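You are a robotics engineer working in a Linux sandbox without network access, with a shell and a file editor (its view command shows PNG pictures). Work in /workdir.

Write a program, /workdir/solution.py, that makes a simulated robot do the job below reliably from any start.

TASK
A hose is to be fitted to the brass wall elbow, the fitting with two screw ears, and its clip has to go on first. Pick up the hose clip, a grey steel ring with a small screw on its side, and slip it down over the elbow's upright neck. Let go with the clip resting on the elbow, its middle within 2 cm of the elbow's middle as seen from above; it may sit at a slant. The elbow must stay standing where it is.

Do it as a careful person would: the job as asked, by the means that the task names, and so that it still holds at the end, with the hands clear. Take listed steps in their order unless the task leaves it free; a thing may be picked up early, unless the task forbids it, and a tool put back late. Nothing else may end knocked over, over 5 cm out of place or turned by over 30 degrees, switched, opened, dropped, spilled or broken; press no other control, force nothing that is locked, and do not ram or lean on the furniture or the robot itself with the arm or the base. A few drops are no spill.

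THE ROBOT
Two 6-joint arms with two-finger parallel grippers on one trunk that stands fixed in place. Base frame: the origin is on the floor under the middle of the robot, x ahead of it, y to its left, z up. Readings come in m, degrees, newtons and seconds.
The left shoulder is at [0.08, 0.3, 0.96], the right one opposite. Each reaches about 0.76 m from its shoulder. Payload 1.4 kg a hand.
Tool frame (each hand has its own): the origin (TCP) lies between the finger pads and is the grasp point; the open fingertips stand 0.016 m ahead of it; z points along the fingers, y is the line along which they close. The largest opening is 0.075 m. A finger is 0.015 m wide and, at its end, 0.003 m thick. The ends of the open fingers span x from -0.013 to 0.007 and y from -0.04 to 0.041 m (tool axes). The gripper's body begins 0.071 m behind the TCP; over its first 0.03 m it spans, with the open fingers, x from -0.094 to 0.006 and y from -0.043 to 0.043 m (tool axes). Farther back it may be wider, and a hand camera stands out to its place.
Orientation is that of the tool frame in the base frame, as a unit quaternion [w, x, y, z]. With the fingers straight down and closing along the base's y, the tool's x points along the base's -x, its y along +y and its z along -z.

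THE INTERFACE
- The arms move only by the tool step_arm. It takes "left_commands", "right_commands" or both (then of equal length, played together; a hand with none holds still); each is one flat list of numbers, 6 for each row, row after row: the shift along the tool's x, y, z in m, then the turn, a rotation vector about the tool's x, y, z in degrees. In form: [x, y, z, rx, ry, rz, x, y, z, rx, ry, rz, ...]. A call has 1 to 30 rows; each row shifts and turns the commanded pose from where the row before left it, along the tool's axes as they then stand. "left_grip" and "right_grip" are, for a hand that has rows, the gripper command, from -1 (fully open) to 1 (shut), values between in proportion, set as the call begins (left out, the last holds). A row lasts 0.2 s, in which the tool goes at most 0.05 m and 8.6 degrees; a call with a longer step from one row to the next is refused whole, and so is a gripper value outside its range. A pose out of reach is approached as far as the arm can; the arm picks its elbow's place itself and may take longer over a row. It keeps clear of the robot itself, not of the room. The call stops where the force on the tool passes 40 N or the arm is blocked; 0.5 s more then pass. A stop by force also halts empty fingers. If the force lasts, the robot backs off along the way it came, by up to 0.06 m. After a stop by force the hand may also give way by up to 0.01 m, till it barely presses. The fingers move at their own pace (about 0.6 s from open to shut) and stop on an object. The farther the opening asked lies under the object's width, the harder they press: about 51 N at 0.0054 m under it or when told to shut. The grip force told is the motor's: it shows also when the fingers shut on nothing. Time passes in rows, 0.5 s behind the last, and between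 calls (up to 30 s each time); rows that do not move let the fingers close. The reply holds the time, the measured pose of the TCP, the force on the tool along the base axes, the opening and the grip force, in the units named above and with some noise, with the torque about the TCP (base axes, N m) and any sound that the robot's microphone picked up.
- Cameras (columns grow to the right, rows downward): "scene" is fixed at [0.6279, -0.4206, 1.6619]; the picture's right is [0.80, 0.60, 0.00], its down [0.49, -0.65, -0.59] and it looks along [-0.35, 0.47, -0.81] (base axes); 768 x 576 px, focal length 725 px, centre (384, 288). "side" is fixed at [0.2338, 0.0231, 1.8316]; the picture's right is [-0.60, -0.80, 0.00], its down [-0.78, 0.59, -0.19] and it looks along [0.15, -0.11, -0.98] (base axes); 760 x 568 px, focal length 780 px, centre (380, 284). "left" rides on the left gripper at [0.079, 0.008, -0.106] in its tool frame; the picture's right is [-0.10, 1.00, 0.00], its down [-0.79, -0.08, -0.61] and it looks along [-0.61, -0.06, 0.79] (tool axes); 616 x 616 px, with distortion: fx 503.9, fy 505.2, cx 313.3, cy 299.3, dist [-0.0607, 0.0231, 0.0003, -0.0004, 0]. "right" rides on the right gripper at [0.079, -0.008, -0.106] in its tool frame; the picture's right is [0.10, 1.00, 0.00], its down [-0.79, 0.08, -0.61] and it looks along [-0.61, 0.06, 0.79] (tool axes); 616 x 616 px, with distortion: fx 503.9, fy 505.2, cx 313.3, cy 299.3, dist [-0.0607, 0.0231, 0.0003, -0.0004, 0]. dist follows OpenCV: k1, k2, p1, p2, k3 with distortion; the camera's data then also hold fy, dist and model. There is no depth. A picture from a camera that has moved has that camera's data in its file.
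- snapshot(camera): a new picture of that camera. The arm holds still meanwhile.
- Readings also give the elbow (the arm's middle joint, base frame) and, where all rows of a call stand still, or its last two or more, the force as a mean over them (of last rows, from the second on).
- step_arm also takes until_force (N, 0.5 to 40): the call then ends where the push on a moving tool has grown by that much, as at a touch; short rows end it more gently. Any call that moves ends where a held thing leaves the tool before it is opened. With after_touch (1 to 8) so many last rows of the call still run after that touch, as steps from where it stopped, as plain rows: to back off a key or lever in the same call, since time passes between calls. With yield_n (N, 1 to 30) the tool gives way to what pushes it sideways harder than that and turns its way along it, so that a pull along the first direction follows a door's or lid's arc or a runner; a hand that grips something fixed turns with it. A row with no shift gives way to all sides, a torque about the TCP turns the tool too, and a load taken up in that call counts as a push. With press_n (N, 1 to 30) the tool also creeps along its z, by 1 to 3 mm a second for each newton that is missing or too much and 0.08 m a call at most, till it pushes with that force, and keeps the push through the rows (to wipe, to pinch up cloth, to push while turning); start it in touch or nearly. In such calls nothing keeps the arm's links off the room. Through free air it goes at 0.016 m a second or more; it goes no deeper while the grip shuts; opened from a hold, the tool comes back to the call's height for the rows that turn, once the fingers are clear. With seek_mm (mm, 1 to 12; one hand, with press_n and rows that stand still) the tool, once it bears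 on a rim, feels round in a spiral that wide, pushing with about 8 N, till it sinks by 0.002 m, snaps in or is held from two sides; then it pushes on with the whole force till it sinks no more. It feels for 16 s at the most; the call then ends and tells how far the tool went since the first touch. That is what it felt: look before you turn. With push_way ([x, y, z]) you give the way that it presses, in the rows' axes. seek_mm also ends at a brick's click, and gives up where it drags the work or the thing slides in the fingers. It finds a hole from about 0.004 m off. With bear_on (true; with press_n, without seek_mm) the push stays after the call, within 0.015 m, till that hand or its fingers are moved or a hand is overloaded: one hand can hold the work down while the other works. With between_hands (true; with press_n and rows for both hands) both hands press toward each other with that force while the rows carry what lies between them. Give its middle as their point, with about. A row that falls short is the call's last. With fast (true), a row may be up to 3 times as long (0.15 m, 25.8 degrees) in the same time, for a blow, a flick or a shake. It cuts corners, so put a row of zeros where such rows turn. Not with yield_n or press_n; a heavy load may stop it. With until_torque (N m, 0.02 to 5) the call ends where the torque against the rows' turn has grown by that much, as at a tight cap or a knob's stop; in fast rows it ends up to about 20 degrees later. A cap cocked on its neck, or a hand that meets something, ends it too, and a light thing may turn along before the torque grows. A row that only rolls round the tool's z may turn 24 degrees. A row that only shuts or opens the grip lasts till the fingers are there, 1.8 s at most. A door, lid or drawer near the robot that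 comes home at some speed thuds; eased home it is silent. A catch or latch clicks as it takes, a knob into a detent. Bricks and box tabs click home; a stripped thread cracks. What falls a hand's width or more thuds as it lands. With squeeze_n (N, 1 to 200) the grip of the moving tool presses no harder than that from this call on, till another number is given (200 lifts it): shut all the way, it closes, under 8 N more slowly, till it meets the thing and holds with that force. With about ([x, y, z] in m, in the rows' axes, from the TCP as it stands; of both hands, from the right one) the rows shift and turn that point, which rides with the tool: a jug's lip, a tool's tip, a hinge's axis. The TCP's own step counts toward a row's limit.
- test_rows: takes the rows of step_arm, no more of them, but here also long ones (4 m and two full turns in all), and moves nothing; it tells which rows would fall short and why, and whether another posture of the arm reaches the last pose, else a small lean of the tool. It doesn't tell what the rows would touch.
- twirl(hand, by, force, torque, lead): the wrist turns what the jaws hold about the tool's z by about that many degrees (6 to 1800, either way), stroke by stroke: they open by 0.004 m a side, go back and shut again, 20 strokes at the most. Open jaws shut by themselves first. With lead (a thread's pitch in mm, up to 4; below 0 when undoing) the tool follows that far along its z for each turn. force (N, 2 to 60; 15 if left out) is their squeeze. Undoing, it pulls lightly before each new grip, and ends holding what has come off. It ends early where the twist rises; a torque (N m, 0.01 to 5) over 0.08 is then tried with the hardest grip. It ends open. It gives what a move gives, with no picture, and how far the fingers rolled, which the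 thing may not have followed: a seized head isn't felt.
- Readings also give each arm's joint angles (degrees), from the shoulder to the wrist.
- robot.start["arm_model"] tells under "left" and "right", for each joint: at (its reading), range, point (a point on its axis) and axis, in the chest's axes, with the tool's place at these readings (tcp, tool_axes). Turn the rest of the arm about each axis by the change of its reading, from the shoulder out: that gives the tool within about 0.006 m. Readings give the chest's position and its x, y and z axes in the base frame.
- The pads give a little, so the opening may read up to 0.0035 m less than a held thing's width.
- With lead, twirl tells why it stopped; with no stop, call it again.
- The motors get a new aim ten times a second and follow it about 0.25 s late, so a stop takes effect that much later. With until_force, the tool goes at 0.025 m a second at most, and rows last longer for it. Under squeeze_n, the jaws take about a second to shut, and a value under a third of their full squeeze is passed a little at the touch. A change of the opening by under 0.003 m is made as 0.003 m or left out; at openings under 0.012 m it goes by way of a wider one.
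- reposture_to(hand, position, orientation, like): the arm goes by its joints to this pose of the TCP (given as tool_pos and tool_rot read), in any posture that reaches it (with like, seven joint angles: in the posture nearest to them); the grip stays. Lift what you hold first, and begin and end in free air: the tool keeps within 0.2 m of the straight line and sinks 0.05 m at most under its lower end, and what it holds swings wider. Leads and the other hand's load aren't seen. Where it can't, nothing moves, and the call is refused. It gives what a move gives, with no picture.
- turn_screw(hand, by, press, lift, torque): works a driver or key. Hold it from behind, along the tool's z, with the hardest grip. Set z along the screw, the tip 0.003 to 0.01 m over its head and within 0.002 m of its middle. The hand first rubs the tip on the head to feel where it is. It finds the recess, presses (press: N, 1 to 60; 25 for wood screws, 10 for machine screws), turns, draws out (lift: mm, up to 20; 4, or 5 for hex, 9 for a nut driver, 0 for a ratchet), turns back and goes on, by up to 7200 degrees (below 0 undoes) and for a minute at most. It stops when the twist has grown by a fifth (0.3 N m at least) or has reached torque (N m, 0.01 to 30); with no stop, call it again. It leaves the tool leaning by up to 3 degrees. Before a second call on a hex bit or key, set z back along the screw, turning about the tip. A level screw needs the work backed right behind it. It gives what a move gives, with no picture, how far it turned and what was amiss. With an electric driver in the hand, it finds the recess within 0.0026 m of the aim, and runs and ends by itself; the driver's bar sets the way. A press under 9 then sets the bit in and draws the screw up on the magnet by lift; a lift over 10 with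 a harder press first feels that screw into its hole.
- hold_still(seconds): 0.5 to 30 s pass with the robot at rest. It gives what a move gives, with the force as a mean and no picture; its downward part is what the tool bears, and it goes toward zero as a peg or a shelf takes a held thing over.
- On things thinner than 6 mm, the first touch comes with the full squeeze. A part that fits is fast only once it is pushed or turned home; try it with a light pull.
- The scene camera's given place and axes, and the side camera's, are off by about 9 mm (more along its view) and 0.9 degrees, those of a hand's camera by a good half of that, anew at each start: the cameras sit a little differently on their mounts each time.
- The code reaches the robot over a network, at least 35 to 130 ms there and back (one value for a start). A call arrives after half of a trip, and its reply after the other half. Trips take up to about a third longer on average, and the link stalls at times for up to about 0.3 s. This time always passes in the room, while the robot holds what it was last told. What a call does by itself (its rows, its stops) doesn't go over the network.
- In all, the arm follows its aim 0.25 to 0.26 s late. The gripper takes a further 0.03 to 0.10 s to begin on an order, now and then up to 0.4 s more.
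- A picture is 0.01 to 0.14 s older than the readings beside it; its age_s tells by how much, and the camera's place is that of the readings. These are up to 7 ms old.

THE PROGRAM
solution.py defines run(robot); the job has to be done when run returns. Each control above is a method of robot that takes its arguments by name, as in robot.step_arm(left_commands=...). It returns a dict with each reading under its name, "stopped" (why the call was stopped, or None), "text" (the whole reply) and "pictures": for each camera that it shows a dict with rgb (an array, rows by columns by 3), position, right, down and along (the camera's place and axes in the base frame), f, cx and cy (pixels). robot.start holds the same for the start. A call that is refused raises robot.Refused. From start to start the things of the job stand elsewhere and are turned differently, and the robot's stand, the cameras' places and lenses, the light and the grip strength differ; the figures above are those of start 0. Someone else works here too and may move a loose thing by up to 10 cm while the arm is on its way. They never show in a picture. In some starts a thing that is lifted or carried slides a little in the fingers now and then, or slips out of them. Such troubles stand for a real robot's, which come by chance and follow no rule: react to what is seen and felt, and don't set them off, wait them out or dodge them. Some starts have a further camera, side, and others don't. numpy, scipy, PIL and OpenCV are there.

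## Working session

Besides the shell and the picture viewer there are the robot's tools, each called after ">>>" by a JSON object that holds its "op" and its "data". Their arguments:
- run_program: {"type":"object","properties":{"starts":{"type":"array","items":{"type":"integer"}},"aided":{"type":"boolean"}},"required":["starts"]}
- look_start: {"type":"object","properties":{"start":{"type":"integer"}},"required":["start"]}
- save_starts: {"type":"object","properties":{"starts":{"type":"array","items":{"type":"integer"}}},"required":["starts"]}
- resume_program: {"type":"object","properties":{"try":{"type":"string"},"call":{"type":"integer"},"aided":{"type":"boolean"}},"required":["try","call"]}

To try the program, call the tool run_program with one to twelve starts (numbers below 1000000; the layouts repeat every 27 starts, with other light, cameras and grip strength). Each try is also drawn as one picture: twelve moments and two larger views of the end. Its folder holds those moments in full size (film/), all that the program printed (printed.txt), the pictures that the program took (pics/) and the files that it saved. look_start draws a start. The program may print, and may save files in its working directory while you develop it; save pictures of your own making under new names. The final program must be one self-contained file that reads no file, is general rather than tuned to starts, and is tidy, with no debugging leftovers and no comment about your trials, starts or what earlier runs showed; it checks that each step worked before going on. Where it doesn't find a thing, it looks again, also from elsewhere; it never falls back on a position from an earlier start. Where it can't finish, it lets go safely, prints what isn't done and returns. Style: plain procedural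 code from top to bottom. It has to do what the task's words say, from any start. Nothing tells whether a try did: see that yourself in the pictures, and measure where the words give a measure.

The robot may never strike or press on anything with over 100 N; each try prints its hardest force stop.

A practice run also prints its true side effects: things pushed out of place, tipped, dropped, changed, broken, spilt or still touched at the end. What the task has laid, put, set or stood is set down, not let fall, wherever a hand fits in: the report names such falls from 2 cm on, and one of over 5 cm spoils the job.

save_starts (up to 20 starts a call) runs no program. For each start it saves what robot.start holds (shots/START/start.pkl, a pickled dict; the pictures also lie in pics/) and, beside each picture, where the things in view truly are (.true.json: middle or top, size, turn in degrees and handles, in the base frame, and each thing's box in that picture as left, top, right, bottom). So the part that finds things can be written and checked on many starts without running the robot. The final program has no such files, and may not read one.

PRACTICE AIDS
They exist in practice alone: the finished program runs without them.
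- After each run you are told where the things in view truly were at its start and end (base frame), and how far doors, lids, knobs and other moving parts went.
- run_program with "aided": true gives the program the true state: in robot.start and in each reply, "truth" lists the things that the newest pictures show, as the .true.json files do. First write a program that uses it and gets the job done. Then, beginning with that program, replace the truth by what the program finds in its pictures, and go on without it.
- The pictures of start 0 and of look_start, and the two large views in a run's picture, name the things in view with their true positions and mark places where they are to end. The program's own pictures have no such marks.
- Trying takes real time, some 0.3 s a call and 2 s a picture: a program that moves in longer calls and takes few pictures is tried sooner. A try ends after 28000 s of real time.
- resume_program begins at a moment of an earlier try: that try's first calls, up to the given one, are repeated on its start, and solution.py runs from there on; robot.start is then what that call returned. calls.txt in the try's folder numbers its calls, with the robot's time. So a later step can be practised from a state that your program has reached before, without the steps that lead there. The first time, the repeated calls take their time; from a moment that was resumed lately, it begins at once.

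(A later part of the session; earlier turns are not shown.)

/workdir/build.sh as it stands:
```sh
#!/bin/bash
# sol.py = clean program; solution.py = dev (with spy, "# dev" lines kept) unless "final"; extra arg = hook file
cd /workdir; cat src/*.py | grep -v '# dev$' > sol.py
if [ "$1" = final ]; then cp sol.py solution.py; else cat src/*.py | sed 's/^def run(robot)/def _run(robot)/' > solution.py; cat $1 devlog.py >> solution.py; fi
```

```bash
cd /workdir && cat src/d_job.py
```

```text
# ---------------------------------------------------------------- searching

def look_at(robot, arms, point, height=LOOK_HEIGHT):
    """Brings the nearest hand's camera over a point of the counter. Returns the arm and its view, or None twice."""
    for arm in sorted(arms, key=lambda arm: apart(arm["pivots"][0], point) + 0.08 * arm["parked"]):
        for lean in LEANS:
            goal = hand_over(point, outward(arm, point), lean, height)
            if reaches(arm, goal):
                make_room(robot, arms, arm)
                rise_to(robot, arm, CARRY_HEIGHT)
                move(robot, arm, goal)
                return arm, look(robot, arm)
    return None, None


def fixed_views(robot):
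    for camera in ("side", "scene"):
        if camera in robot.start["pictures"]:
            yield view_of(robot.snapshot(camera=camera)["pictures"][camera])


def views_of_counter(robot, arms):
    """Views from ever more places: the fixed cameras, the same with the arms out of the way, then the hands."""
    yield from fixed_views(robot)
    for arm in arms:
        park(robot, arm)
    yield from fixed_views(robot)
    for x, y in SURVEY:
        arm, view = look_at(robot, arms, np.array([x, y, COUNTER]), SURVEY_HEIGHT)
        if arm:
            yield view


def search(robot, arms, spot, height):
    """Finds a thing that lies level on the counter and confirms it from close by. None if it shows nowhere."""
    for view in views_of_counter(robot, arms):
        hint = spot(view)
        arm, view = look_at(robot, arms, hint["centre"]) if hint else (None, None)
        thing = arm and spot(view)
        if thing and slant(thing) < MOST_TILT:
            return align(arm, thing, height)
    return None


# ---------------------------------------------------------------- picking the clip up

def grasp_pose(clip, grasp, height):
    """The hand on its way to a grasp across the ring; `turn` is its heading, counted from the screw's."""
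    heading = bearing(clip["axes"][:, 0]) + grasp["turn"]
    middle = placed(clip, np.array([0.0035 * (abs(grasp["turn"]) == 90), 0, 0]))
    return hand_over(middle - 0.0015 * level(heading), heading, grasp["lean"], height)


def clearance(hand, elbow):
    points = placed(hand, LOW_PARTS)
    return np.maximum(apart(points, elbow["centre"]) - ELBOW_SPAN, points[:, 2] - elbow["centre"][2]).min()


def plan_grasp(arms, clip, elbow):
    """The most upright grasp within reach that misses the elbow, best by an arm that can also fit the clip.

    The screw lies ahead of the fingers, behind them or flat against one, since at other angles it would twist the ring out.
    """
    options = []
    for arm, lean in product(arms, LEANS):
        fitting = hand_over(elbow["centre"], outward(arm, elbow["centre"]), lean, 0)
        fits_too = reaches(arm, dict(fitting, centre=fitting["centre"] + 0.048 * UP))
        cost = lean + max(0, lean - 37) + 4 * arm["parked"] + 50 * (not fits_too)
        for angle in (*range(-28, 43, 5), *range(162, 213, 5), -90, 90):
            grasp = {"arm": arm, "lean": lean, "turn": angle}
            aside = abs(wrapped(bearing(clip["axes"][:, 0]) + angle - outward(arm, clip["centre"])))
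            room = aside < 75 and min(clearance(grasp_pose(clip, grasp, height), elbow) for height in (0, 0.025, 0.04))
            if room > 0.002:
                options.append((cost + 0.25 * aside + 4 * (abs(angle) == 90) + 1500 * max(0, 0.02 - room), grasp))
    grasps = [grasp for _, grasp in sorted(options, key=lambda option: option[0])]
    return next((grasp for grasp in grasps if reaches(grasp["arm"], grasp_pose(clip, grasp, 0.025))), None)


def come_down_on_clip(robot, clip, grasp):
    """Lowers the open fingers round the clip, looking after each step.

    Returns whether they got there, and the clip as last seen (None if it is gone).
    """
    arm, height = grasp["arm"], 0.08
    for _ in range(20):
        if not move(robot, arm, grasp_pose(clip, grasp, height), pace=0.025 if height > 0.05 else 0.006):
            break
        seen = follow_clip(look(robot, arm), clip)
        if not seen or slant(seen) > MOST_TILT:
            return False, None
        moved = apart(seen["centre"], clip["centre"]) > 0.025 or angle_between(seen["axes"], clip["axes"]) > 20
        clip = align(arm, seen, RIM_HEIGHT)
        if moved or not reaches(arm, grasp_pose(clip, grasp, 0.01), bend=22):
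            break
        height = tip_height(arm)
        off = apart(placed(hand_of(arm), TIP), placed(grasp_pose(clip, grasp, height), TIP))
        print(f"  fingertips {1000 * height:.1f} mm over the counter, {1000 * off:.1f} mm off the way, score {seen['score']:.2f}")  # dev
        if height < GRASP_HEIGHT + 0.0017 and off < 0.003:
            return True, clip
        if height < 0.05 and opening_of(arm) > LOOSE_OPENING + 0.004:
            set_opening(robot, arm, LOOSE_OPENING)
        floor = GRASP_HEIGHT if off < 0.004 else min(0.018, height)
        height = max(floor, min(floor + 0.55 * (height - floor), height - 0.003))
    return False, clip


def holds(arm):
    """Whether the fingers stand as far apart as the ring is wide, with or without its screw."""
    return 0.034 < opening_of(arm) < 0.054


def held_clip(arm):
    return carried(arm["held"], hand_of(arm))


def held_well(arm, view):
    """Brings the clip's pose in the hand up to date. False if it doesn't show near where it was grasped."""
    clip = follow_held(view, held_clip(arm))
    print(f"  held {clip and round(clip['score'], 2)}", clip and np.round(1000 * (relative(clip, hand_of(arm))["centre"] - arm["grasped"]["centre"]), 1), clip and round(angle_between(relative(clip, hand_of(arm))["axes"], arm["grasped"]["axes"])))  # dev
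    if not clip:
        return False
    arm["held"] = relative(clip, hand_of(arm))
    return (np.linalg.norm(arm["held"]["centre"] - arm["grasped"]["centre"]) < MOST_SLIDE
            and angle_between(arm["held"]["axes"], arm["grasped"]["axes"]) < MOST_TIP)


def close_and_lift(robot, arm, clip):
    """Shuts the fingers on the clip and lifts it. Returns whether it came along."""
    set_opening(robot, arm, 0)
    arm["reading"] = robot.hold_still(seconds=0.8)
    if holds(arm):
        arm["held"] = arm["grasped"] = relative(follow_clip(look(robot, arm), clip) or clip, hand_of(arm))
        rise_to(robot, arm, CARRY_HEIGHT)
    return holds(arm)


def let_go(robot, arm):
    if opening_of(arm) < LOOSE_OPENING - 0.004:
        set_opening(robot, arm, LOOSE_OPENING)
    rise_to(robot, arm, CARRY_HEIGHT)
    if opening_of(arm) < FULL_OPENING - 0.004:
        set_opening(robot, arm, FULL_OPENING)


# ---------------------------------------------------------------- fitting the clip

def carry_pose(arm, point, height):
    """The hand with the ring's lower edge at a height over a point: level, or tipped slightly if the reach needs that."""
    held, heading = arm["held"], outward(arm, point)
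    axes = hand_axes(heading, np.degrees(np.arctan2(-held["axes"][0, 2], -held["axes"][2, 2])))
    axes = turn(levelling(axes @ held["axes"][:, 2])) @ axes
    place = at_height(point, height) - 0.5 * max(0, height - 0.048) * level(heading)
    for tipped in (0, 3, 6, 9):
        tipped_axes = turn(np.radians(tipped) * level(heading - 90)) @ axes
        hand = {"centre": place - tipped_axes @ placed(held, UNDERSIDE), "axes": tipped_axes}
        if reaches(arm, hand, bend=24):
            return hand
    return None


def put_down(robot, arm, origin, elbow):
    """Lowers the clip to the counter on the way that it came from `origin`, as near the elbow as is safe and in reach."""
    arm["held"] = arm["grasped"]
    back, length = level(bearing(origin - elbow["centre"])), apart(origin, elbow["centre"])
    rise_to(robot, arm, CARRY_HEIGHT)
    for way in (*np.arange(0.12, length, 0.02), length):
        poses = [carry_pose(arm, elbow["centre"] + way * back, height) for height in (CARRY_HEIGHT, 0.03, 0.015, 0.007, 0.003)]
        if all(poses) and (way == length or clearance(poses[-1], elbow) > 0.02):
            for pose in (*poses, poses[-1]):
                if holds(arm):
                    move(robot, arm, pose, placed(arm["held"], UNDERSIDE), pace=0.012)
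            return


def hover_over_neck(robot, arm, elbow):
    """Carries the ring to above the neck and levels it there. Returns whether it got there with the elbow in sight."""
    height = CARRY_HEIGHT
    for _ in range(6):
        goal = carry_pose(arm, elbow["centre"], height)
        if not goal or not move(robot, arm, goal, placed(arm["held"], UNDERSIDE), pace=0.02) or not holds(arm):
            break
        view = look(robot, arm)
        if not held_well(arm, view):
            break
        seen = spot_elbow(behind(view, held_clip(arm), CLIP_PARTS))
        if not seen or slant(seen) > MOST_TILT:
            height += 0.012
            continue
        elbow.update(align(arm, seen, ELBOW_HEIGHT))
        goal, hand = carry_pose(arm, elbow["centre"], 0.052), hand_of(arm)
        if goal and apart(goal["centre"], hand["centre"]) < 0.015 and angle_between(goal["axes"], hand["axes"]) < 2.3:
            return True
        height = 0.056
    return False


def follow_elbow(arm, view, elbow):
    """Brings the elbow's pose up to date from a view past the held clip. False if it doesn't show."""
    view = behind(view, held_clip(arm), CLIP_PARTS)
    seen = best_of([fit(view, elbow_edges, elbow, reach, (0.003, 0.003, 0.02, 0.05)) for reach in (0.001, 0.003)], 0.33)
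    if seen:
        elbow.update(align(arm, seen, ELBOW_HEIGHT))
    return bool(seen)


def gap_over(arm, elbow):
    """How high the ring's lower edge is over the top of the neck."""
    return (placed(held_clip(arm), UNDERSIDE) - elbow["centre"])[2]


def lower_over_neck(robot, arm, elbow):
    """Steers the ring over the neck and down to the outlet, looking after each step. Returns whether it got there.

    `pushed` is how far the hand was told to sink while the ring did not, which tells that the ring bears on something.
    """
    ahead, depth = level(outward(arm, elbow["centre"])), ELBOW_HEIGHT - OUTLET_HEIGHT
    misses, pushed, in_place = 0, 0.0, True
    for _ in range(60):
        aim = elbow["centre"] + AIMS[misses] @ [ahead, np.cross(UP, ahead)]
        error = (aim - placed(held_clip(arm), UNDERSIDE)) * [1, 1, 0]
        gap, off = gap_over(arm, elbow), np.linalg.norm(error)
        print(f"  gap {1000 * gap:.1f} off {1000 * error @ ahead:.1f} {1000 * error @ np.cross(UP, ahead):.1f} slant {slant(held_clip(arm)):.1f} pushed {1000 * pushed:.1f} score {elbow['score']:.2f}")  # dev
        if gap < -0.003:
            if off > 0.007 or pushed > 0.02:
                break
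            if gap < 0.001 - depth or (gap < -0.008 and (pushed > 0.004 or not in_place)):
                return True
            sink = min(0.005, gap + depth + 0.001)
        elif not in_place:
            break
        elif pushed > 0.008 and gap < 0.002:
            misses, sink = misses + 1, -pushed - 0.012
            error, pushed = 0 * error, 0.0
            if misses == len(AIMS):
                break
        elif gap > 0.006:
            sink = max(0.003, 0.5 * (gap - 0.003))
        elif off < 0.001 or (gap < -0.001 and off < 0.002):
            sink = 0.004
        else:
            sink = 0.5 * (gap - 0.004)
        hand = hand_of(arm)
        if not move(robot, arm, dict(hand, centre=hand["centre"] + error - sink * UP), pace=0.004) or not holds(arm):
            break
        view = look(robot, arm)
        in_place = held_well(arm, behind(view, elbow, ELBOW_PARTS[:2]))
        if not follow_elbow(arm, view, elbow):
            break
        sunk = gap - gap_over(arm, elbow)
        pushed = max(0, pushed + sink - sunk) if gap - sunk < 0.0015 and sunk < 0.002 else 0.0
    return False


def slip_over_neck(robot, arm, elbow):
    """Takes the lifted clip down round the neck, drawing back and coming again if it catches."""
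    for _ in range(3):
        if not (holds(arm) and held_well(arm, look(robot, arm)) and hover_over_neck(robot, arm, elbow)):
            break
        if lower_over_neck(robot, arm, elbow):
            return True
        rise_to(robot, arm, 0.05)
    return False


def is_fitted(robot, arms, elbow):
    """Looks from two heights whether the clip lies round the neck of the standing elbow."""
    for height in (0.07, LOOK_HEIGHT):
        arm, view = look_at(robot, arms, elbow["centre"], height)
        seen = arm and (best_of([fit(view, elbow_edges, elbow, 0.004)], 0.42) or spot_elbow(view))
        clip = seen and slant(seen) < MOST_TILT and clip_on_neck(view, seen)
        if clip:
            print(f"The clip rests round the neck, {1000 * apart(clip['centre'], seen['centre']):.0f} mm off its middle.")
            print(f"  score {clip['score']:.2f}")  # dev
            return True
    return False


# ---------------------------------------------------------------- the job

def do_job(robot, arms):
    """Fits the clip, starting over after each setback. Returns None when it is done, else what is left undone."""
    elbow = clip = None
    for _ in range(ATTEMPTS):
        elbow = elbow or search(robot, arms, spot_elbow, ELBOW_HEIGHT)
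        if not elbow:
            return "the elbow was not found, so the clip is not on it"
        clip = clip or search(robot, arms, spot_clip, RIM_HEIGHT)
        if not clip:
            return None if is_fitted(robot, arms, elbow) else "the clip was not found, and it is not seen on the elbow"
        grasp = plan_grasp(arms, clip, elbow)
        if not grasp:
            print("No hand can get round the clip where it lies.")
            clip = None
            continue

        arm = grasp["arm"]
        print(f"Reaching for the clip with the {arm['hand']} hand.")
        print("  at", np.round(clip["centre"][:2], 3), grasp["lean"], grasp["turn"])  # dev
        make_room(robot, arms, arm)
        rise_to(robot, arm, CARRY_HEIGHT)
        arrived, clip = come_down_on_clip(robot, clip, grasp)
        if not arrived:
            print("The clip is not where it was, or the way to it is blocked.")
            let_go(robot, arm)
            continue

        lowered = close_and_lift(robot, arm, clip) and slip_over_neck(robot, arm, elbow)
        if not holds(arm):
            print("The clip is not in the fingers.")
        elif not lowered:
            print("The clip cannot be fitted as it is held; setting it down.")
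            put_down(robot, arm, clip["centre"], elbow)
            elbow = None
        let_go(robot, arm)
        if elbow and is_fitted(robot, arms, elbow):
            return None
        clip = None
    return "the clip could not be put on the elbow"


def run(robot):
    arms = [new_arm(robot, hand) for hand in ("left", "right")]
    for arm in arms:
        park(robot, arm)
    undone = do_job(robot, arms)
    for arm in arms:
        park(robot, arm)
    print(f"Not done: {undone}." if undone else "Done.")
```

```bash
cd /workdir && cat src/b_vision.py
```

```text
# ---------------------------------------------------------------- pictures

def view_of(picture):
    """A picture's camera, with its brightness and its brass colour after a white balance."""
    rgb = picture["rgb"].astype(np.float32)
    lighter = rgb[rgb.mean(2) >= np.percentile(rgb.mean(2), 55)]
    rgb = cv2.GaussianBlur(rgb * (128 / np.maximum(np.median(lighter, axis=0), 1)), (0, 0), 0.6)
    axes = Rotation.from_matrix([picture["right"], picture["down"], picture["along"]]).as_matrix()
    return {"eye": np.array(picture["position"]), "axes": axes, "centre": np.array([picture["cx"], picture["cy"]]) - 0.5,
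            "focal": np.array([picture["f"], picture.get("fy", picture["f"])]), "dist": np.array(picture.get("dist", [0.0] * 5)),
            "grey": rgb.mean(2), "brass": rgb @ np.float32([-0.6, 2.0, -1.4]), "warm": (rgb[..., 0] - rgb[..., 2]) / (rgb.mean(2) + 10),
            "cover": np.full(rgb.shape[:2], 9, np.float32), "doubt": (0.02, 0.002, 0.01, 0.3)}


def project(view, points):
    seen = (points - view["eye"]) @ view["axes"].T
    depth = np.maximum(seen[..., 2], 1e-3)
    x, y = np.clip(seen[..., 0] / depth, -2, 2), np.clip(seen[..., 1] / depth, -2, 2)
    k1, k2, p1, p2, k3 = view["dist"]
    rr = x * x + y * y
    radial = 1 + rr * (k1 + rr * (k2 + rr * k3))
    bent = [x * radial + 2 * p1 * x * y + p2 * (rr + 2 * x * x), y * radial + 2 * p2 * x * y + p1 * (rr + 2 * y * y)]
    return np.stack(bent, -1) * view["focal"] + view["centre"]


def ray(view, pixel):
    flat = cv2.undistortPoints(np.reshape((pixel - view["centre"]) / view["focal"], (1, 1, 2)), np.eye(3), view["dist"])
    return np.append(flat, 1) @ view["axes"]


def sample(image, pixels):
    return cv2.remap(image, pixels.astype(np.float32), None, cv2.INTER_CUBIC, borderMode=cv2.BORDER_REPLICATE)


def visible(view, points):
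    pixels = project(view, points)
    inside = ((pixels > 2) & (pixels < np.array(view["grey"].shape[::-1]) - 3)).all(-1)
    index = np.where(inside[..., None], pixels, 0).astype(int)
    return inside & (np.linalg.norm(points - view["eye"], axis=-1) < view["cover"][index[..., 1], index[..., 0]])


def paint(image, view, points, value):
    return cv2.fillConvexPoly(image, cv2.convexHull(np.int32(project(view, points) * 16)), float(value), shift=4)


def behind(view, thing, parts):
    """The same view, in which a thing's parts hide what lies farther from the camera than they do."""
    cover = view["cover"].copy()
    depths = [np.linalg.norm(placed(thing, part).mean(0) - view["eye"]) for part in parts]
    for k in np.argsort(depths)[::-1]:
        paint(cover, view, placed(thing, parts[k]), depths[k])
    return dict(view, cover=cv2.erode(cover, np.ones((7, 7))))


# ---------------------------------------------------------------- fitting outlines

def outline(see, points):
    return points[cv2.convexHull(see(points).astype(np.float32), clockwise=True, returnPoints=False)[:, 0]]


def inward_of(sides):
    return sides[:, ::-1] * [1, -1] / (np.linalg.norm(sides, axis=1)[:, None] + 1e-9)


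def within(see, loop, edges, margin):
    """Which edge points lie more than `margin` pixels inside a convex loop."""
    corners = see(loop)
    inward = inward_of(np.roll(corners, -1, 0) - corners)
    return (see(edges[:, :3]) @ inward.T - (corners * inward).sum(1)).min(1) > margin


def trace(see, loop, kind):
    """Evenly spaced rows along a loop: the point, its inward direction in the picture, and the kind of edge."""
    loop = np.vstack([loop, loop[:1]])
    run = np.r_[0, np.cumsum(np.linalg.norm(np.diff(loop, axis=0), axis=1))]
    at = np.arange(0.0006, run[-1], 0.0012)
    sides = np.diff(see(loop), axis=0)[np.searchsorted(run, at) - 1]
    return np.column_stack([np.interp(at, run, column) for column in loop.T] + [inward_of(sides), np.full(len(at), kind)])


def clear_of(see, edges, loops):
    for loop in loops:
        edges = edges[~within(see, loop, edges, -1)]
    return edges


def ring_edges(see):
    mouth = circle(RING_INNER, 0)
    wall, floor = trace(see, outline(see, RING), EITHER), trace(see, circle(RING_INNER, -BAND), EITHER)
    return np.vstack([trace(see, circle(RING_OUTER, 0), LIGHTER), trace(see, mouth, DARKER),
                      wall[wall[:, 2] < -0.001], floor[within(see, mouth, floor, 1)]])


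def screw_edges(see):
    ring, housing, head = (outline(see, part) for part in (RING, HOUSING, SCREW_HEAD))
    return np.vstack([trace(see, outline(see, HOUSING_TOP), LIGHTER), clear_of(see, trace(see, housing, LIGHTER), [ring, head]),
                      clear_of(see, trace(see, head, LIGHTER), [ring, housing])])


def clip_edges(see):
    return np.vstack([clear_of(see, ring_edges(see), [outline(see, HOUSING), outline(see, SCREW_HEAD)]), screw_edges(see)])


def elbow_edges(see):
    loops = [outline(see, part) for part in ELBOW_PARTS]
    face = trace(see, circle(COLLAR, 0), LIGHTER)
    return np.vstack([trace(see, BORE, DARKER), face[within(see, loops[0], face, 2)]]
                     + [clear_of(see, trace(see, hole, DARKER), loops[:-1]) for hole in EAR_HOLES]
                     + [clear_of(see, trace(see, loop, BRASS), loops[:k] + loops[k + 1:]) for k, loop in enumerate(loops)])


def edge_candidates(view, pixels, edges, reach):
    """Offsets across each expected edge at which the picture has an edge of that kind, and their strength (0 to 1)."""
    steps = np.arange(-reach - 0.5, reach + 0.51, 0.5)
    inward, kind = edges[:, None, 3:5], edges[:, 5:6]
    line, along = pixels[:, None] + steps[:, None] * inward, inward[..., ::-1] * [1, -1]
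    profile = sum(np.where(kind == BRASS, sample(view["brass"], line + k * along), sample(view["grey"], line + k * along))
                  for k in (-1, 0, 1)) / 3
    slope = profile[:, 2:] - profile[:, :-2]
    slope = np.where(kind == EITHER, np.abs(slope), np.maximum(slope * np.sign(kind), 0))
    before, here, after = slope[:, :-2], slope[:, 1:-1], slope[:, 2:]
    peak = (here > before) & (here >= after)
    offsets = steps[2:-2] + peak * 0.25 * (after - before) / np.maximum(2 * here - before - after, 1e-6)
    return offsets, peak * here ** 2 / (here ** 2 + 36)


def fit(view, shape, guess, reach=0.001, doubt=None):
    """Moves a guessed pose till the shape's edges lie on the picture's; the score tells how many of them do.

    `reach` is about how far off the guess may look, `doubt` how far its place, height, tilt and spin (radians) may be off.
    """
    prior = 1 / np.repeat(doubt or view["doubt"], [2, 1, 2, 1]) ** 2
    centre, axes = guess["centre"], guess["axes"]
    widest = max(1.4, reach * view["focal"][0] / np.linalg.norm(centre - view["eye"]))
    for width in [*np.geomspace(widest, 0.7, int(3 * np.log(widest / 0.7)) + 2), 0.7]:
        edges = shape(lambda points: project(view, centre + points @ axes.T))
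        spokes = edges[:, :3] @ axes.T
        pixels, shown = project(view, centre + spokes), visible(view, centre + spokes)
        if shown.mean() < 0.3:
            return dict(guess, score=0.0)
        edges, spokes, pixels = edges[shown], spokes[shown], pixels[shown]
        offsets, strength = edge_candidates(view, pixels, edges, np.ceil(2.5 * width))
        motions = list(np.eye(3)) + [np.cross(axis, spokes) for axis in np.eye(3)]
        jacobian = np.column_stack([((project(view, centre + spokes + 1e-5 * motion) - pixels) * edges[:, 3:5]).sum(1) / 1e-5
                                    for motion in motions])
        drift = np.r_[centre - guess["centre"], turn_between(guess["axes"], axes)]
        change = np.zeros(6)
        for _ in range(5):
            votes = strength * np.exp(-0.5 * ((offsets - (jacobian @ change)[:, None]) / width) ** 2)
            weight = votes.sum(1) / (votes.sum(1) + 0.3) / width ** 2
            target = (votes * offsets).sum(1) / (votes.sum(1) + 1e-9)
            change = np.linalg.solve(jacobian.T * weight @ jacobian + np.diag(prior), jacobian.T @ (weight * target) - prior * drift)
        centre, axes = centre + change[:3], turn(change[3:]) @ axes
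    return {"centre": centre, "axes": axes, "score": votes.max(1).mean() * min(1, shown.mean() / 0.6)}


def best_of(fits, least):
    """The best fit if it is good enough, else None."""
    return max((found for found in fits if found and found["score"] >= least), key=lambda found: found["score"], default=None)


# ---------------------------------------------------------------- finding the parts

def ring_places(view, count):
    """Places with edges all round a circle of about the clip's size, in a top view of the counter."""
    xs, ys = (np.arange(low, high, 0.001) for low, high in WORK_AREA.T)
    grid = np.stack(np.broadcast_arrays(xs, ys[:, None], COUNTER + RIM_HEIGHT), -1)
    pixels = project(view, grid)
    top = sample(cv2.GaussianBlur(view["grey"], (0, 0), 0.7), pixels)
    slope = cv2.Sobel(top, -1, 1, 0) + 1j * cv2.Sobel(top, -1, 0, 1)
    coloured = sample(cv2.blur(view["warm"], (5, 5)), pixels) > 0.3
    usable = visible(view, grid) & ~coloured & (apart(grid, view["eye"]) < 3 * (view["eye"][2] - COUNTER))
    lines = usable * slope ** 2 / (np.abs(slope) ** 2 + 30 ** 2)
    spokes = np.arange(-29, 30) + 1j * np.arange(-29, 30)[:, None]
    spread = 1.5 * view["doubt"][1] / (view["eye"][2] - COUNTER)
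    places = []
    for scale in 1 + np.array([0, -0.09, 0.09, -0.18, 0.18]):
        if abs(scale - 1) <= spread + 0.03:
            ring = np.exp(-0.5 * ((np.abs(spokes) - 1000 * RING_OUTER * scale + 0.5) / 1.6) ** 2 + 2j * np.angle(spokes)) / scale
            response = cv2.filter2D(lines.real, -1, ring.real) + cv2.filter2D(lines.imag, -1, ring.imag)
            peaks = usable & (response > 0) & (response == cv2.dilate(response, np.ones((7, 7))))
            places += list(view["eye"] + (grid[peaks][np.argsort(-response[peaks])[:count]] - view["eye"]) / scale)
    return places


def with_screw(view, ring):
    """Turns a ring's frame about its axis till the screw fits too."""
    def support(axes):
        edges = screw_edges(lambda points: project(view, ring["centre"] + points @ axes.T))
        points = ring["centre"] + edges[:, :3] @ axes.T
        offsets, strength = edge_candidates(view, project(view, points), edges, 4)
        return (visible(view, points) * (strength ** 2 * np.exp(-0.5 * (offsets / 1.8) ** 2)).max(1)).sum() / (len(edges) + 10)
    turns = [ring["axes"] @ yawed(angle) for angle in range(0, 360, 3)]
    return fit(view, clip_edges, dict(ring, axes=max(turns, key=support)), 0)


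def is_grey(view, ring):
    """Whether the near half of a ring's wall has no colour; the far half may mirror the brass."""
    wall = placed(ring, circle(RING_OUTER, -BAND / 2))
    near = wall[np.argsort(np.linalg.norm(wall - view["eye"], axis=1))[:len(wall) // 2]]
    return np.median(sample(view["warm"], project(view, near)[None])) < 0.15


def spot_clip(view):
    rings = [fit(view, ring_edges, {"centre": place, "axes": np.eye(3)}, 0.002) for place in ring_places(view, 6)]
    ring = best_of([ring for ring in rings if is_grey(view, ring)], 0.3)
    return ring and best_of([with_screw(view, ring)], 0.4)


def brass_places(view, count):
    """Places on the counter with a patch of brass colour of about the elbow's size, the most strongly coloured first."""
    patches = []
    for share in (0.1, 0.22):
        brass = (cv2.blur(view["brass"] - share * view["grey"], (3, 3)) > 7) & (view["warm"] > 1.4 * share)
        total, labels, stats, middles = cv2.connectedComponentsWithStats(np.uint8(brass))
        for label, height in product(range(1, total), (0.5 * ELBOW_HEIGHT, 0.85 * ELBOW_HEIGHT)):
            way, area = ray(view, middles[label]), stats[label, cv2.CC_STAT_AREA]
            depth = (COUNTER + height - view["eye"][2]) / min(way[2], -1e-3)
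            place = at_height(view["eye"] + depth * way, ELBOW_HEIGHT)
            size = area * (depth / view["focal"][0]) ** 2
            if area > 100 and 0.0003 < size < 0.003 and (WORK_AREA[0] < place[:2]).all() and (place[:2] < WORK_AREA[1]).all():
                patches.append((view["brass"][labels == label].mean(), place))
    return [place for _, place in sorted(patches, key=lambda patch: -patch[0])[:count]]


def spot_elbow(view):
    return best_of([fit(view, elbow_edges, {"centre": place, "axes": yawed(angle)}, 0.004)
                    for place in brass_places(view, 6) for angle in range(0, 360, 20)], 0.42)


def follow_clip(view, clip):
    """The clip on the counter, near where it last was or anywhere else in the picture."""
    fits = [fit(view, clip_edges, clip, reach) for reach in (0.001, 0.003)]
    near = with_screw(view, best_of(fits, 0))
    return best_of([near], 0.5) or best_of([near, spot_clip(view)], 0.36)


def follow_held(view, clip):
    """The clip in the fingers: where it last was, unless a pose that has slid or tipped a little fits clearly better."""
    stayed = fit(view, clip_edges, clip, 0, (0.0002, 0.0002, 0.005, 0.01))
    slid = [fit(view, clip_edges, dict(clip, centre=clip["centre"] - drop * UP), reach, (0.003, 0.003, 0.15, 0.05))
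            for drop, reach in ((0, 0.001), (0, 0.003), (0.003, 0.002))]
    return best_of(slid, max(0.35, 1.2 * stayed["score"])) or best_of([stayed], 0.24)


def clip_on_neck(view, elbow):
    """The clip if it lies round the elbow's neck, with its higher side on the outlet; else None."""
    view = dict(behind(view, elbow, ELBOW_PARTS[:3]), doubt=(0.002, 0.0015, 0.06, 0.3))
    guesses = [{"centre": np.array([0, aside, -0.003 - 0.018 * np.sin(tilt)]), "axes": yawed(angle) @ turn([0, -tilt, 0])}
               for tilt in np.radians([5, 16, 27]) for angle in (-20, 0, 20) for aside in (-0.002, 0, 0.002)]
    rings = sorted((fit(view, ring_edges, carried(guess, elbow), 0.0015) for guess in guesses), key=lambda ring: -ring["score"])
    clips = [with_screw(view, ring) for ring in rings[:4]]
    return best_of([clip for clip in clips if apart(clip["centre"], elbow["centre"]) < 0.008], 0.29)


def camera_shift(view, hand):
    """How far the hand camera truly sits from its given place (tool axes), told by the open fingertips."""
    light = np.clip(view["grey"], 45, 95)
    rows, sums = [], []
    for side in (-1, 1):
        tip = placed(hand, TIP + [0, side * (FULL_OPENING / 2 + 0.0015), 0])
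        pixel = project(view, tip)
        x, y = np.int32(pixel)
        pattern = paint(np.ones_like(light), view, placed(hand, finger(side, FULL_OPENING)), 0)[y - 12:y + 36, x - 24:x + 24]
        match = cv2.matchTemplate(light[y - 72:y + 96, x - 84:x + 84], pattern, cv2.TM_CCOEFF_NORMED)
        _, quality, _, where = cv2.minMaxLoc(match)
        if quality < 0.75:
            return None
        way = ray(view, pixel + where - 60)
        across = np.eye(3) - np.outer(way, way) / (way @ way)
        rows.append(across)
        sums.append(across @ (tip - view["eye"]))
    return hand["axes"].T @ np.linalg.lstsq(np.vstack(rows), np.concatenate(sums), rcond=None)[0]
```

```bash
cd /workdir && ./build.sh && cat devlog.py && ls runs | tail -12
```

```text
def run(robot):
    import pickle, traceback
    log = [("start", {}, robot.start)]
    class Spy:
        start = robot.start
        Refused = robot.Refused
        def __getattr__(self, name):
            def call(**kw):
                r = getattr(robot, name)(**kw)
                log.append((name, kw, r))
                return r
            return call
    global DEVLOG
    DEVLOG = log
    import builtins
    lines = []
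    globals()["print"] = lambda *a: lines.append(f"[{len(log) - 1}] " + " ".join(map(str, a)))
    try:
        _run(Spy())
    finally:
        open("trace.txt", "w").write("\n".join(lines) + "\n")
        builtins.print(" | ".join(l[:60] for l in lines if "]   " not in l)[-500:])
        pickle.dump(log, open("log.pkl", "wb"))
013_start25
013_start26
014_start16
014_start5
015_start0
015_start1
015_start15
015_start16
015_start2
015_start23
015_start3
015_start5
```

>>> {"op": "run_program", "data": {"starts": [40,41,42,43,44,45], "aided": true}}

```text
start 40: the program ran to its end; ended at 98 s after 79 calls; force stops 0; side effects: none; picture: runs/016_start40/film.png
truly, at the start (base frame, m): hose clip middle [0.524, -0.189, 0.906], turned 172.0 degrees; round brass wall elbow middle [0.501, 0.092, 0.917], turned 91.0 degrees; left door of the right cupboard middle [0.429, -0.201, 0.505], turned to 0.0 degrees (shut 0.0, open 108.0); right door of the left cupboard middle [0.429, 0.201, 0.505], turned to 0.0 degrees (shut 0.0, open 108.0); copper coupling middle [0.725, -0.144, 0.909], turned -90.0 degrees; copper coupling middle [0.701, -0.088, 0.909], turned -67.0 degrees; short copper tube middle [0.516, -0.695, 0.912], turned -92.0 degrees; tee bin middle [0.735, 0.425, 0.926], turned -90.0 degrees
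truly, at the end (base frame, m): hose clip middle [0.493, 0.092, 0.916], turned -84.0 degrees; round brass wall elbow middle [0.5, 0.092, 0.917], turned 91.0 degrees; short copper tube middle [0.516, -0.695, 0.912], turned -92.0 degrees; short copper tube middle [0.488, -0.73, 0.912], turned -88.0 degrees
truly, parts that move: left door of the right cupboard turns from 0 (shut) to 108 (open) degrees: 0 at the start, 0 to 0 on the way, 0 at the end; right door of the left cupboard turns from 0 (shut) to 108 (open) degrees: 0 at the start, 0 to 0 on the way, 0 at the end
[11] Reaching for the clip with the right hand. | [17] The clip is not where it was, or the way to it is block | [22] Reaching for the clip with the right hand. | [78] The clip rests round the neck, 0 mm off its middle. | [79] Done.

start 41: the program ran to its end; ended at 74 s after 63 calls; force stops 0; side effects: none; picture: runs/016_start41/film.png
truly, at the start (base frame, m): hose clip middle [0.641, -0.187, 0.906], turned 176.0 degrees; round brass wall elbow middle [0.551, -0.141, 0.917], turned -152.0 degrees; left door of the right cupboard middle [0.479, -0.201, 0.505], turned to 0.0 degrees (shut 0.0, open 108.0); right door of the left cupboard middle [0.479, 0.201, 0.505], turned to 0.0 degrees (shut 0.0, open 108.0); copper coupling middle [0.775, -0.144, 0.909], turned -90.0 degrees; tee bin middle [0.785, 0.425, 0.926], turned -90.0 degrees; copper coupling middle [0.751, -0.088, 0.909], turned -67.0 degrees; scale power key middle [0.785, -0.43, 0.947], slid to -0.0 (shut 0.0, open 0.002); copper coupling middle [0.773, -0.12, 0.909], turned 178.0 degrees; copper coupling middle [0.739, -0.053, 0.909], turned -113.0 degrees; copper coupling middle [0.81, -0.194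, 0.909], turned -93.0 degrees; copper coupling middle [0.774, -0.097, 0.909], turned -90.0 degrees; copper coupling middle [0.797, -0.147, 0.909], turned -71.0 degrees; tare key middle [0.785, -0.475, 0.947], slid to -0.0 (shut 0.0, open 0.002); copper coupling middle [0.757, -0.059, 0.909], turned -111.0 degrees; short copper tube middle [0.566, -0.695, 0.912], turned -92.0 degrees
truly, at the end (base frame, m): hose clip middle [0.552, -0.139, 0.92], turned -172.0 degrees; round brass wall elbow middle [0.551, -0.141, 0.917], turned -152.0 degrees
truly, parts that move: left door of the right cupboard turns from 0 (shut) to 108 (open) degrees: 0 at the start, 0 to 0 on the way, 0 at the end; right door of the left cupboard turns from 0 (shut) to 108 (open) degrees: 0 at the start, 0 to 0 on the way, 0 at the end; scale power key slides from 0 (shut) to 2 (open) mm: -0 at the start, -0 to -0 on the way, -0 at the end; tare key slides from 0 (shut) to 2 (open) mm: -0 at the start, -0 to -0 on the way, -0 at the end
[11] Reaching for the clip with the right hand. | [62] The clip rests round the neck, 1 mm off its middle. | [63] Done.

start 42: the program ran to its end; ended at 93 s after 61 calls; force stops 0; side effects: none; picture: runs/016_start42/film.png
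truly, at the start (base frame, m): hose clip middle [0.573, -0.066, 0.906], turned -130.0 degrees; round brass wall elbow middle [0.498, 0.077, 0.917], turned 46.0 degrees; left door of the right cupboard middle [0.429, -0.201, 0.505], turned to 0.0 degrees (shut 0.0, open 108.0); right door of the left cupboard middle [0.429, 0.201, 0.505], turned to 0.0 degrees (shut 0.0, open 108.0); copper coupling middle [0.725, -0.144, 0.909], turned -90.0 degrees; tee bin middle [0.735, 0.425, 0.926], turned -90.0 degrees; copper coupling middle [0.701, -0.088, 0.909], turned -67.0 degrees
truly, at the end (base frame, m): hose clip middle [0.492, 0.079, 0.917], turned -91.0 degrees; round brass wall elbow middle [0.498, 0.077, 0.917], turned 46.0 degrees; short copper tube middle [0.516, -0.695, 0.912], turned -92.0 degrees; short copper tube middle [0.488, -0.73, 0.912], turned -88.0 degrees
truly, parts that move: left door of the right cupboard turns from 0 (shut) to 108 (open) degrees: 0 at the start, 0 to 0 on the way, 0 at the end; right door of the left cupboard turns from 0 (shut) to 108 (open) degrees: 0 at the start, 0 to 0 on the way, 0 at the end
[11] Reaching for the clip with the right hand. | [60] The clip rests round the neck, 4 mm off its middle. | [61] Done.

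start 43: the program ran to its end; ended at 78 s after 65 calls; force stops 0; side effects: none; picture: runs/016_start43/film.png
truly, at the start (base frame, m): hose clip middle [0.567, -0.044, 0.906], turned 75.0 degrees; round brass wall elbow middle [0.623, 0.172, 0.917], turned 69.0 degrees; right door of the left cupboard middle [0.429, 0.251, 0.505], turned to 0.0 degrees (shut 0.0, open 108.0); short copper tube middle [0.516, -0.645, 0.912], turned -92.0 degrees; left door of the right cupboard middle [0.429, -0.151, 0.505], turned to 0.0 degrees (shut 0.0, open 108.0); tube tray middle [0.53, -0.66, 0.911], turned -90.0 degrees; long copper tube middle [0.544, -0.666, 0.912], turned -89.0 degrees; scale power key middle [0.735, -0.38, 0.947], slid to -0.0 (shut 0.0, open 0.002)
truly, at the end (base frame, m): hose clip middle [0.624, 0.175, 0.919], turned 103.0 degrees; round brass wall elbow middle [0.623, 0.172, 0.917], turned 69.0 degrees; short copper tube middle [0.516, -0.645, 0.912], turned -92.0 degrees; tube tray middle [0.53, -0.66, 0.911], turned -90.0 degrees; long copper tube middle [0.544, -0.666, 0.912], turned -89.0 degrees; long copper tube middle [0.572, -0.66, 0.912], turned -90.0 degrees
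truly, parts that move: right door of the left cupboard turns from 0 (shut) to 108 (open) degrees: 0 at the start, 0 to 0 on the way, 0 at the end; left door of the right cupboard turns from 0 (shut) to 108 (open) degrees: 0 at the start, 0 to 0 on the way, 0 at the end; scale power key slides from 0 (shut) to 2 (open) mm: -0 at the start, -0 to -0 on the way, -0 at the end; tare key slides from 0 (shut) to 2 (open) mm: -0 at the start, -0 to -0 on the way, -0 at the end
[10] Reaching for the clip with the left hand. | [64] The clip rests round the neck, 1 mm off its middle. | [65] Done.

start 44: the program ran to its end; ended at 77 s after 68 calls; force stops 0; side effects: none; picture: runs/016_start44/film.png
truly, at the start (base frame, m): hose clip middle [0.564, -0.268, 0.906], turned 36.0 degrees; round brass wall elbow middle [0.46, -0.245, 0.917], turned -130.0 degrees; right door of the left cupboard middle [0.429, 0.201, 0.505], turned to 0.0 degrees (shut 0.0, open 108.0); left door of the right cupboard middle [0.429, -0.201, 0.505], turned to 0.0 degrees (shut 0.0, open 108.0); copper coupling middle [0.725, -0.144, 0.909], turned -90.0 degrees; copper coupling middle [0.701, -0.088, 0.909], turned -67.0 degrees; tee bin middle [0.735, 0.425, 0.926], turned -90.0 degrees; short copper tube middle [0.516, -0.695, 0.912], turned -92.0 degrees
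truly, at the end (base frame, m): hose clip middle [0.466, -0.249, 0.916], turned 59.0 degrees; round brass wall elbow middle [0.46, -0.245, 0.917], turned -130.0 degrees; short copper tube middle [0.516, -0.695, 0.912], turned -92.0 degrees
truly, parts that move: right door of the left cupboard turns from 0 (shut) to 108 (open) degrees: 0 at the start, 0 to 0 on the way, 0 at the end; left door of the right cupboard turns from 0 (shut) to 108 (open) degrees: 0 at the start, 0 to 0 on the way, 0 at the end; scale power key slides from 0 (shut) to 2 (open) mm: -0 at the start, -0 to -0 on the way, -0 at the end
[11] Reaching for the clip with the right hand. | [67] The clip rests round the neck, 1 mm off its middle. | [68] Done.

start 45: the program ran to its end; ended at 171 s after 121 calls; force stops 0; side effects: none; picture: runs/016_start45/film.png
truly, at the start (base frame, m): hose clip middle [0.57, -0.022, 0.906], turned 130.0 degrees; round brass wall elbow middle [0.442, 0.07, 0.917], turned 167.0 degrees; left door of the right cupboard middle [0.429, -0.201, 0.505], turned to 0.0 degrees (shut 0.0, open 108.0); right door of the left cupboard middle [0.429, 0.201, 0.505], turned to 0.0 degrees (shut 0.0, open 108.0); copper coupling middle [0.725, -0.144, 0.909], turned -90.0 degrees; tee bin middle [0.735, 0.425, 0.926], turned -90.0 degrees; copper coupling middle [0.701, -0.088, 0.909], turned -67.0 degrees; short copper tube middle [0.516, -0.695, 0.912], turned -92.0 degrees
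truly, at the end (base frame, m): hose clip middle [0.444, 0.071, 0.92], turned 151.0 degrees; round brass wall elbow middle [0.442, 0.07, 0.917], turned 167.0 degrees; short copper tube middle [0.516, -0.695, 0.912], turned -92.0 degrees
truly, parts that move: left door of the right cupboard turns from 0 (shut) to 108 (open) degrees: 0 at the start, 0 to 0 on the way, 0 at the end; right door of the left cupboard turns from 0 (shut) to 108 (open) degrees: 0 at the start, 0 to 0 on the way, 0 at the end; scale power key slides from 0 (shut) to 2 (open) mm: -0 at the start, -0 to -0 on the way, -0 at the end
[10] Reaching for the clip with the right hand. | [30] The clip is not in the fingers. | [41] Reaching for the clip with the right hand. | [66] The clip is not in the fingers. | [77] Reaching for the clip with the right hand. | [120] The clip rests round the neck, 4 mm off its middle. | [121] Done.
```

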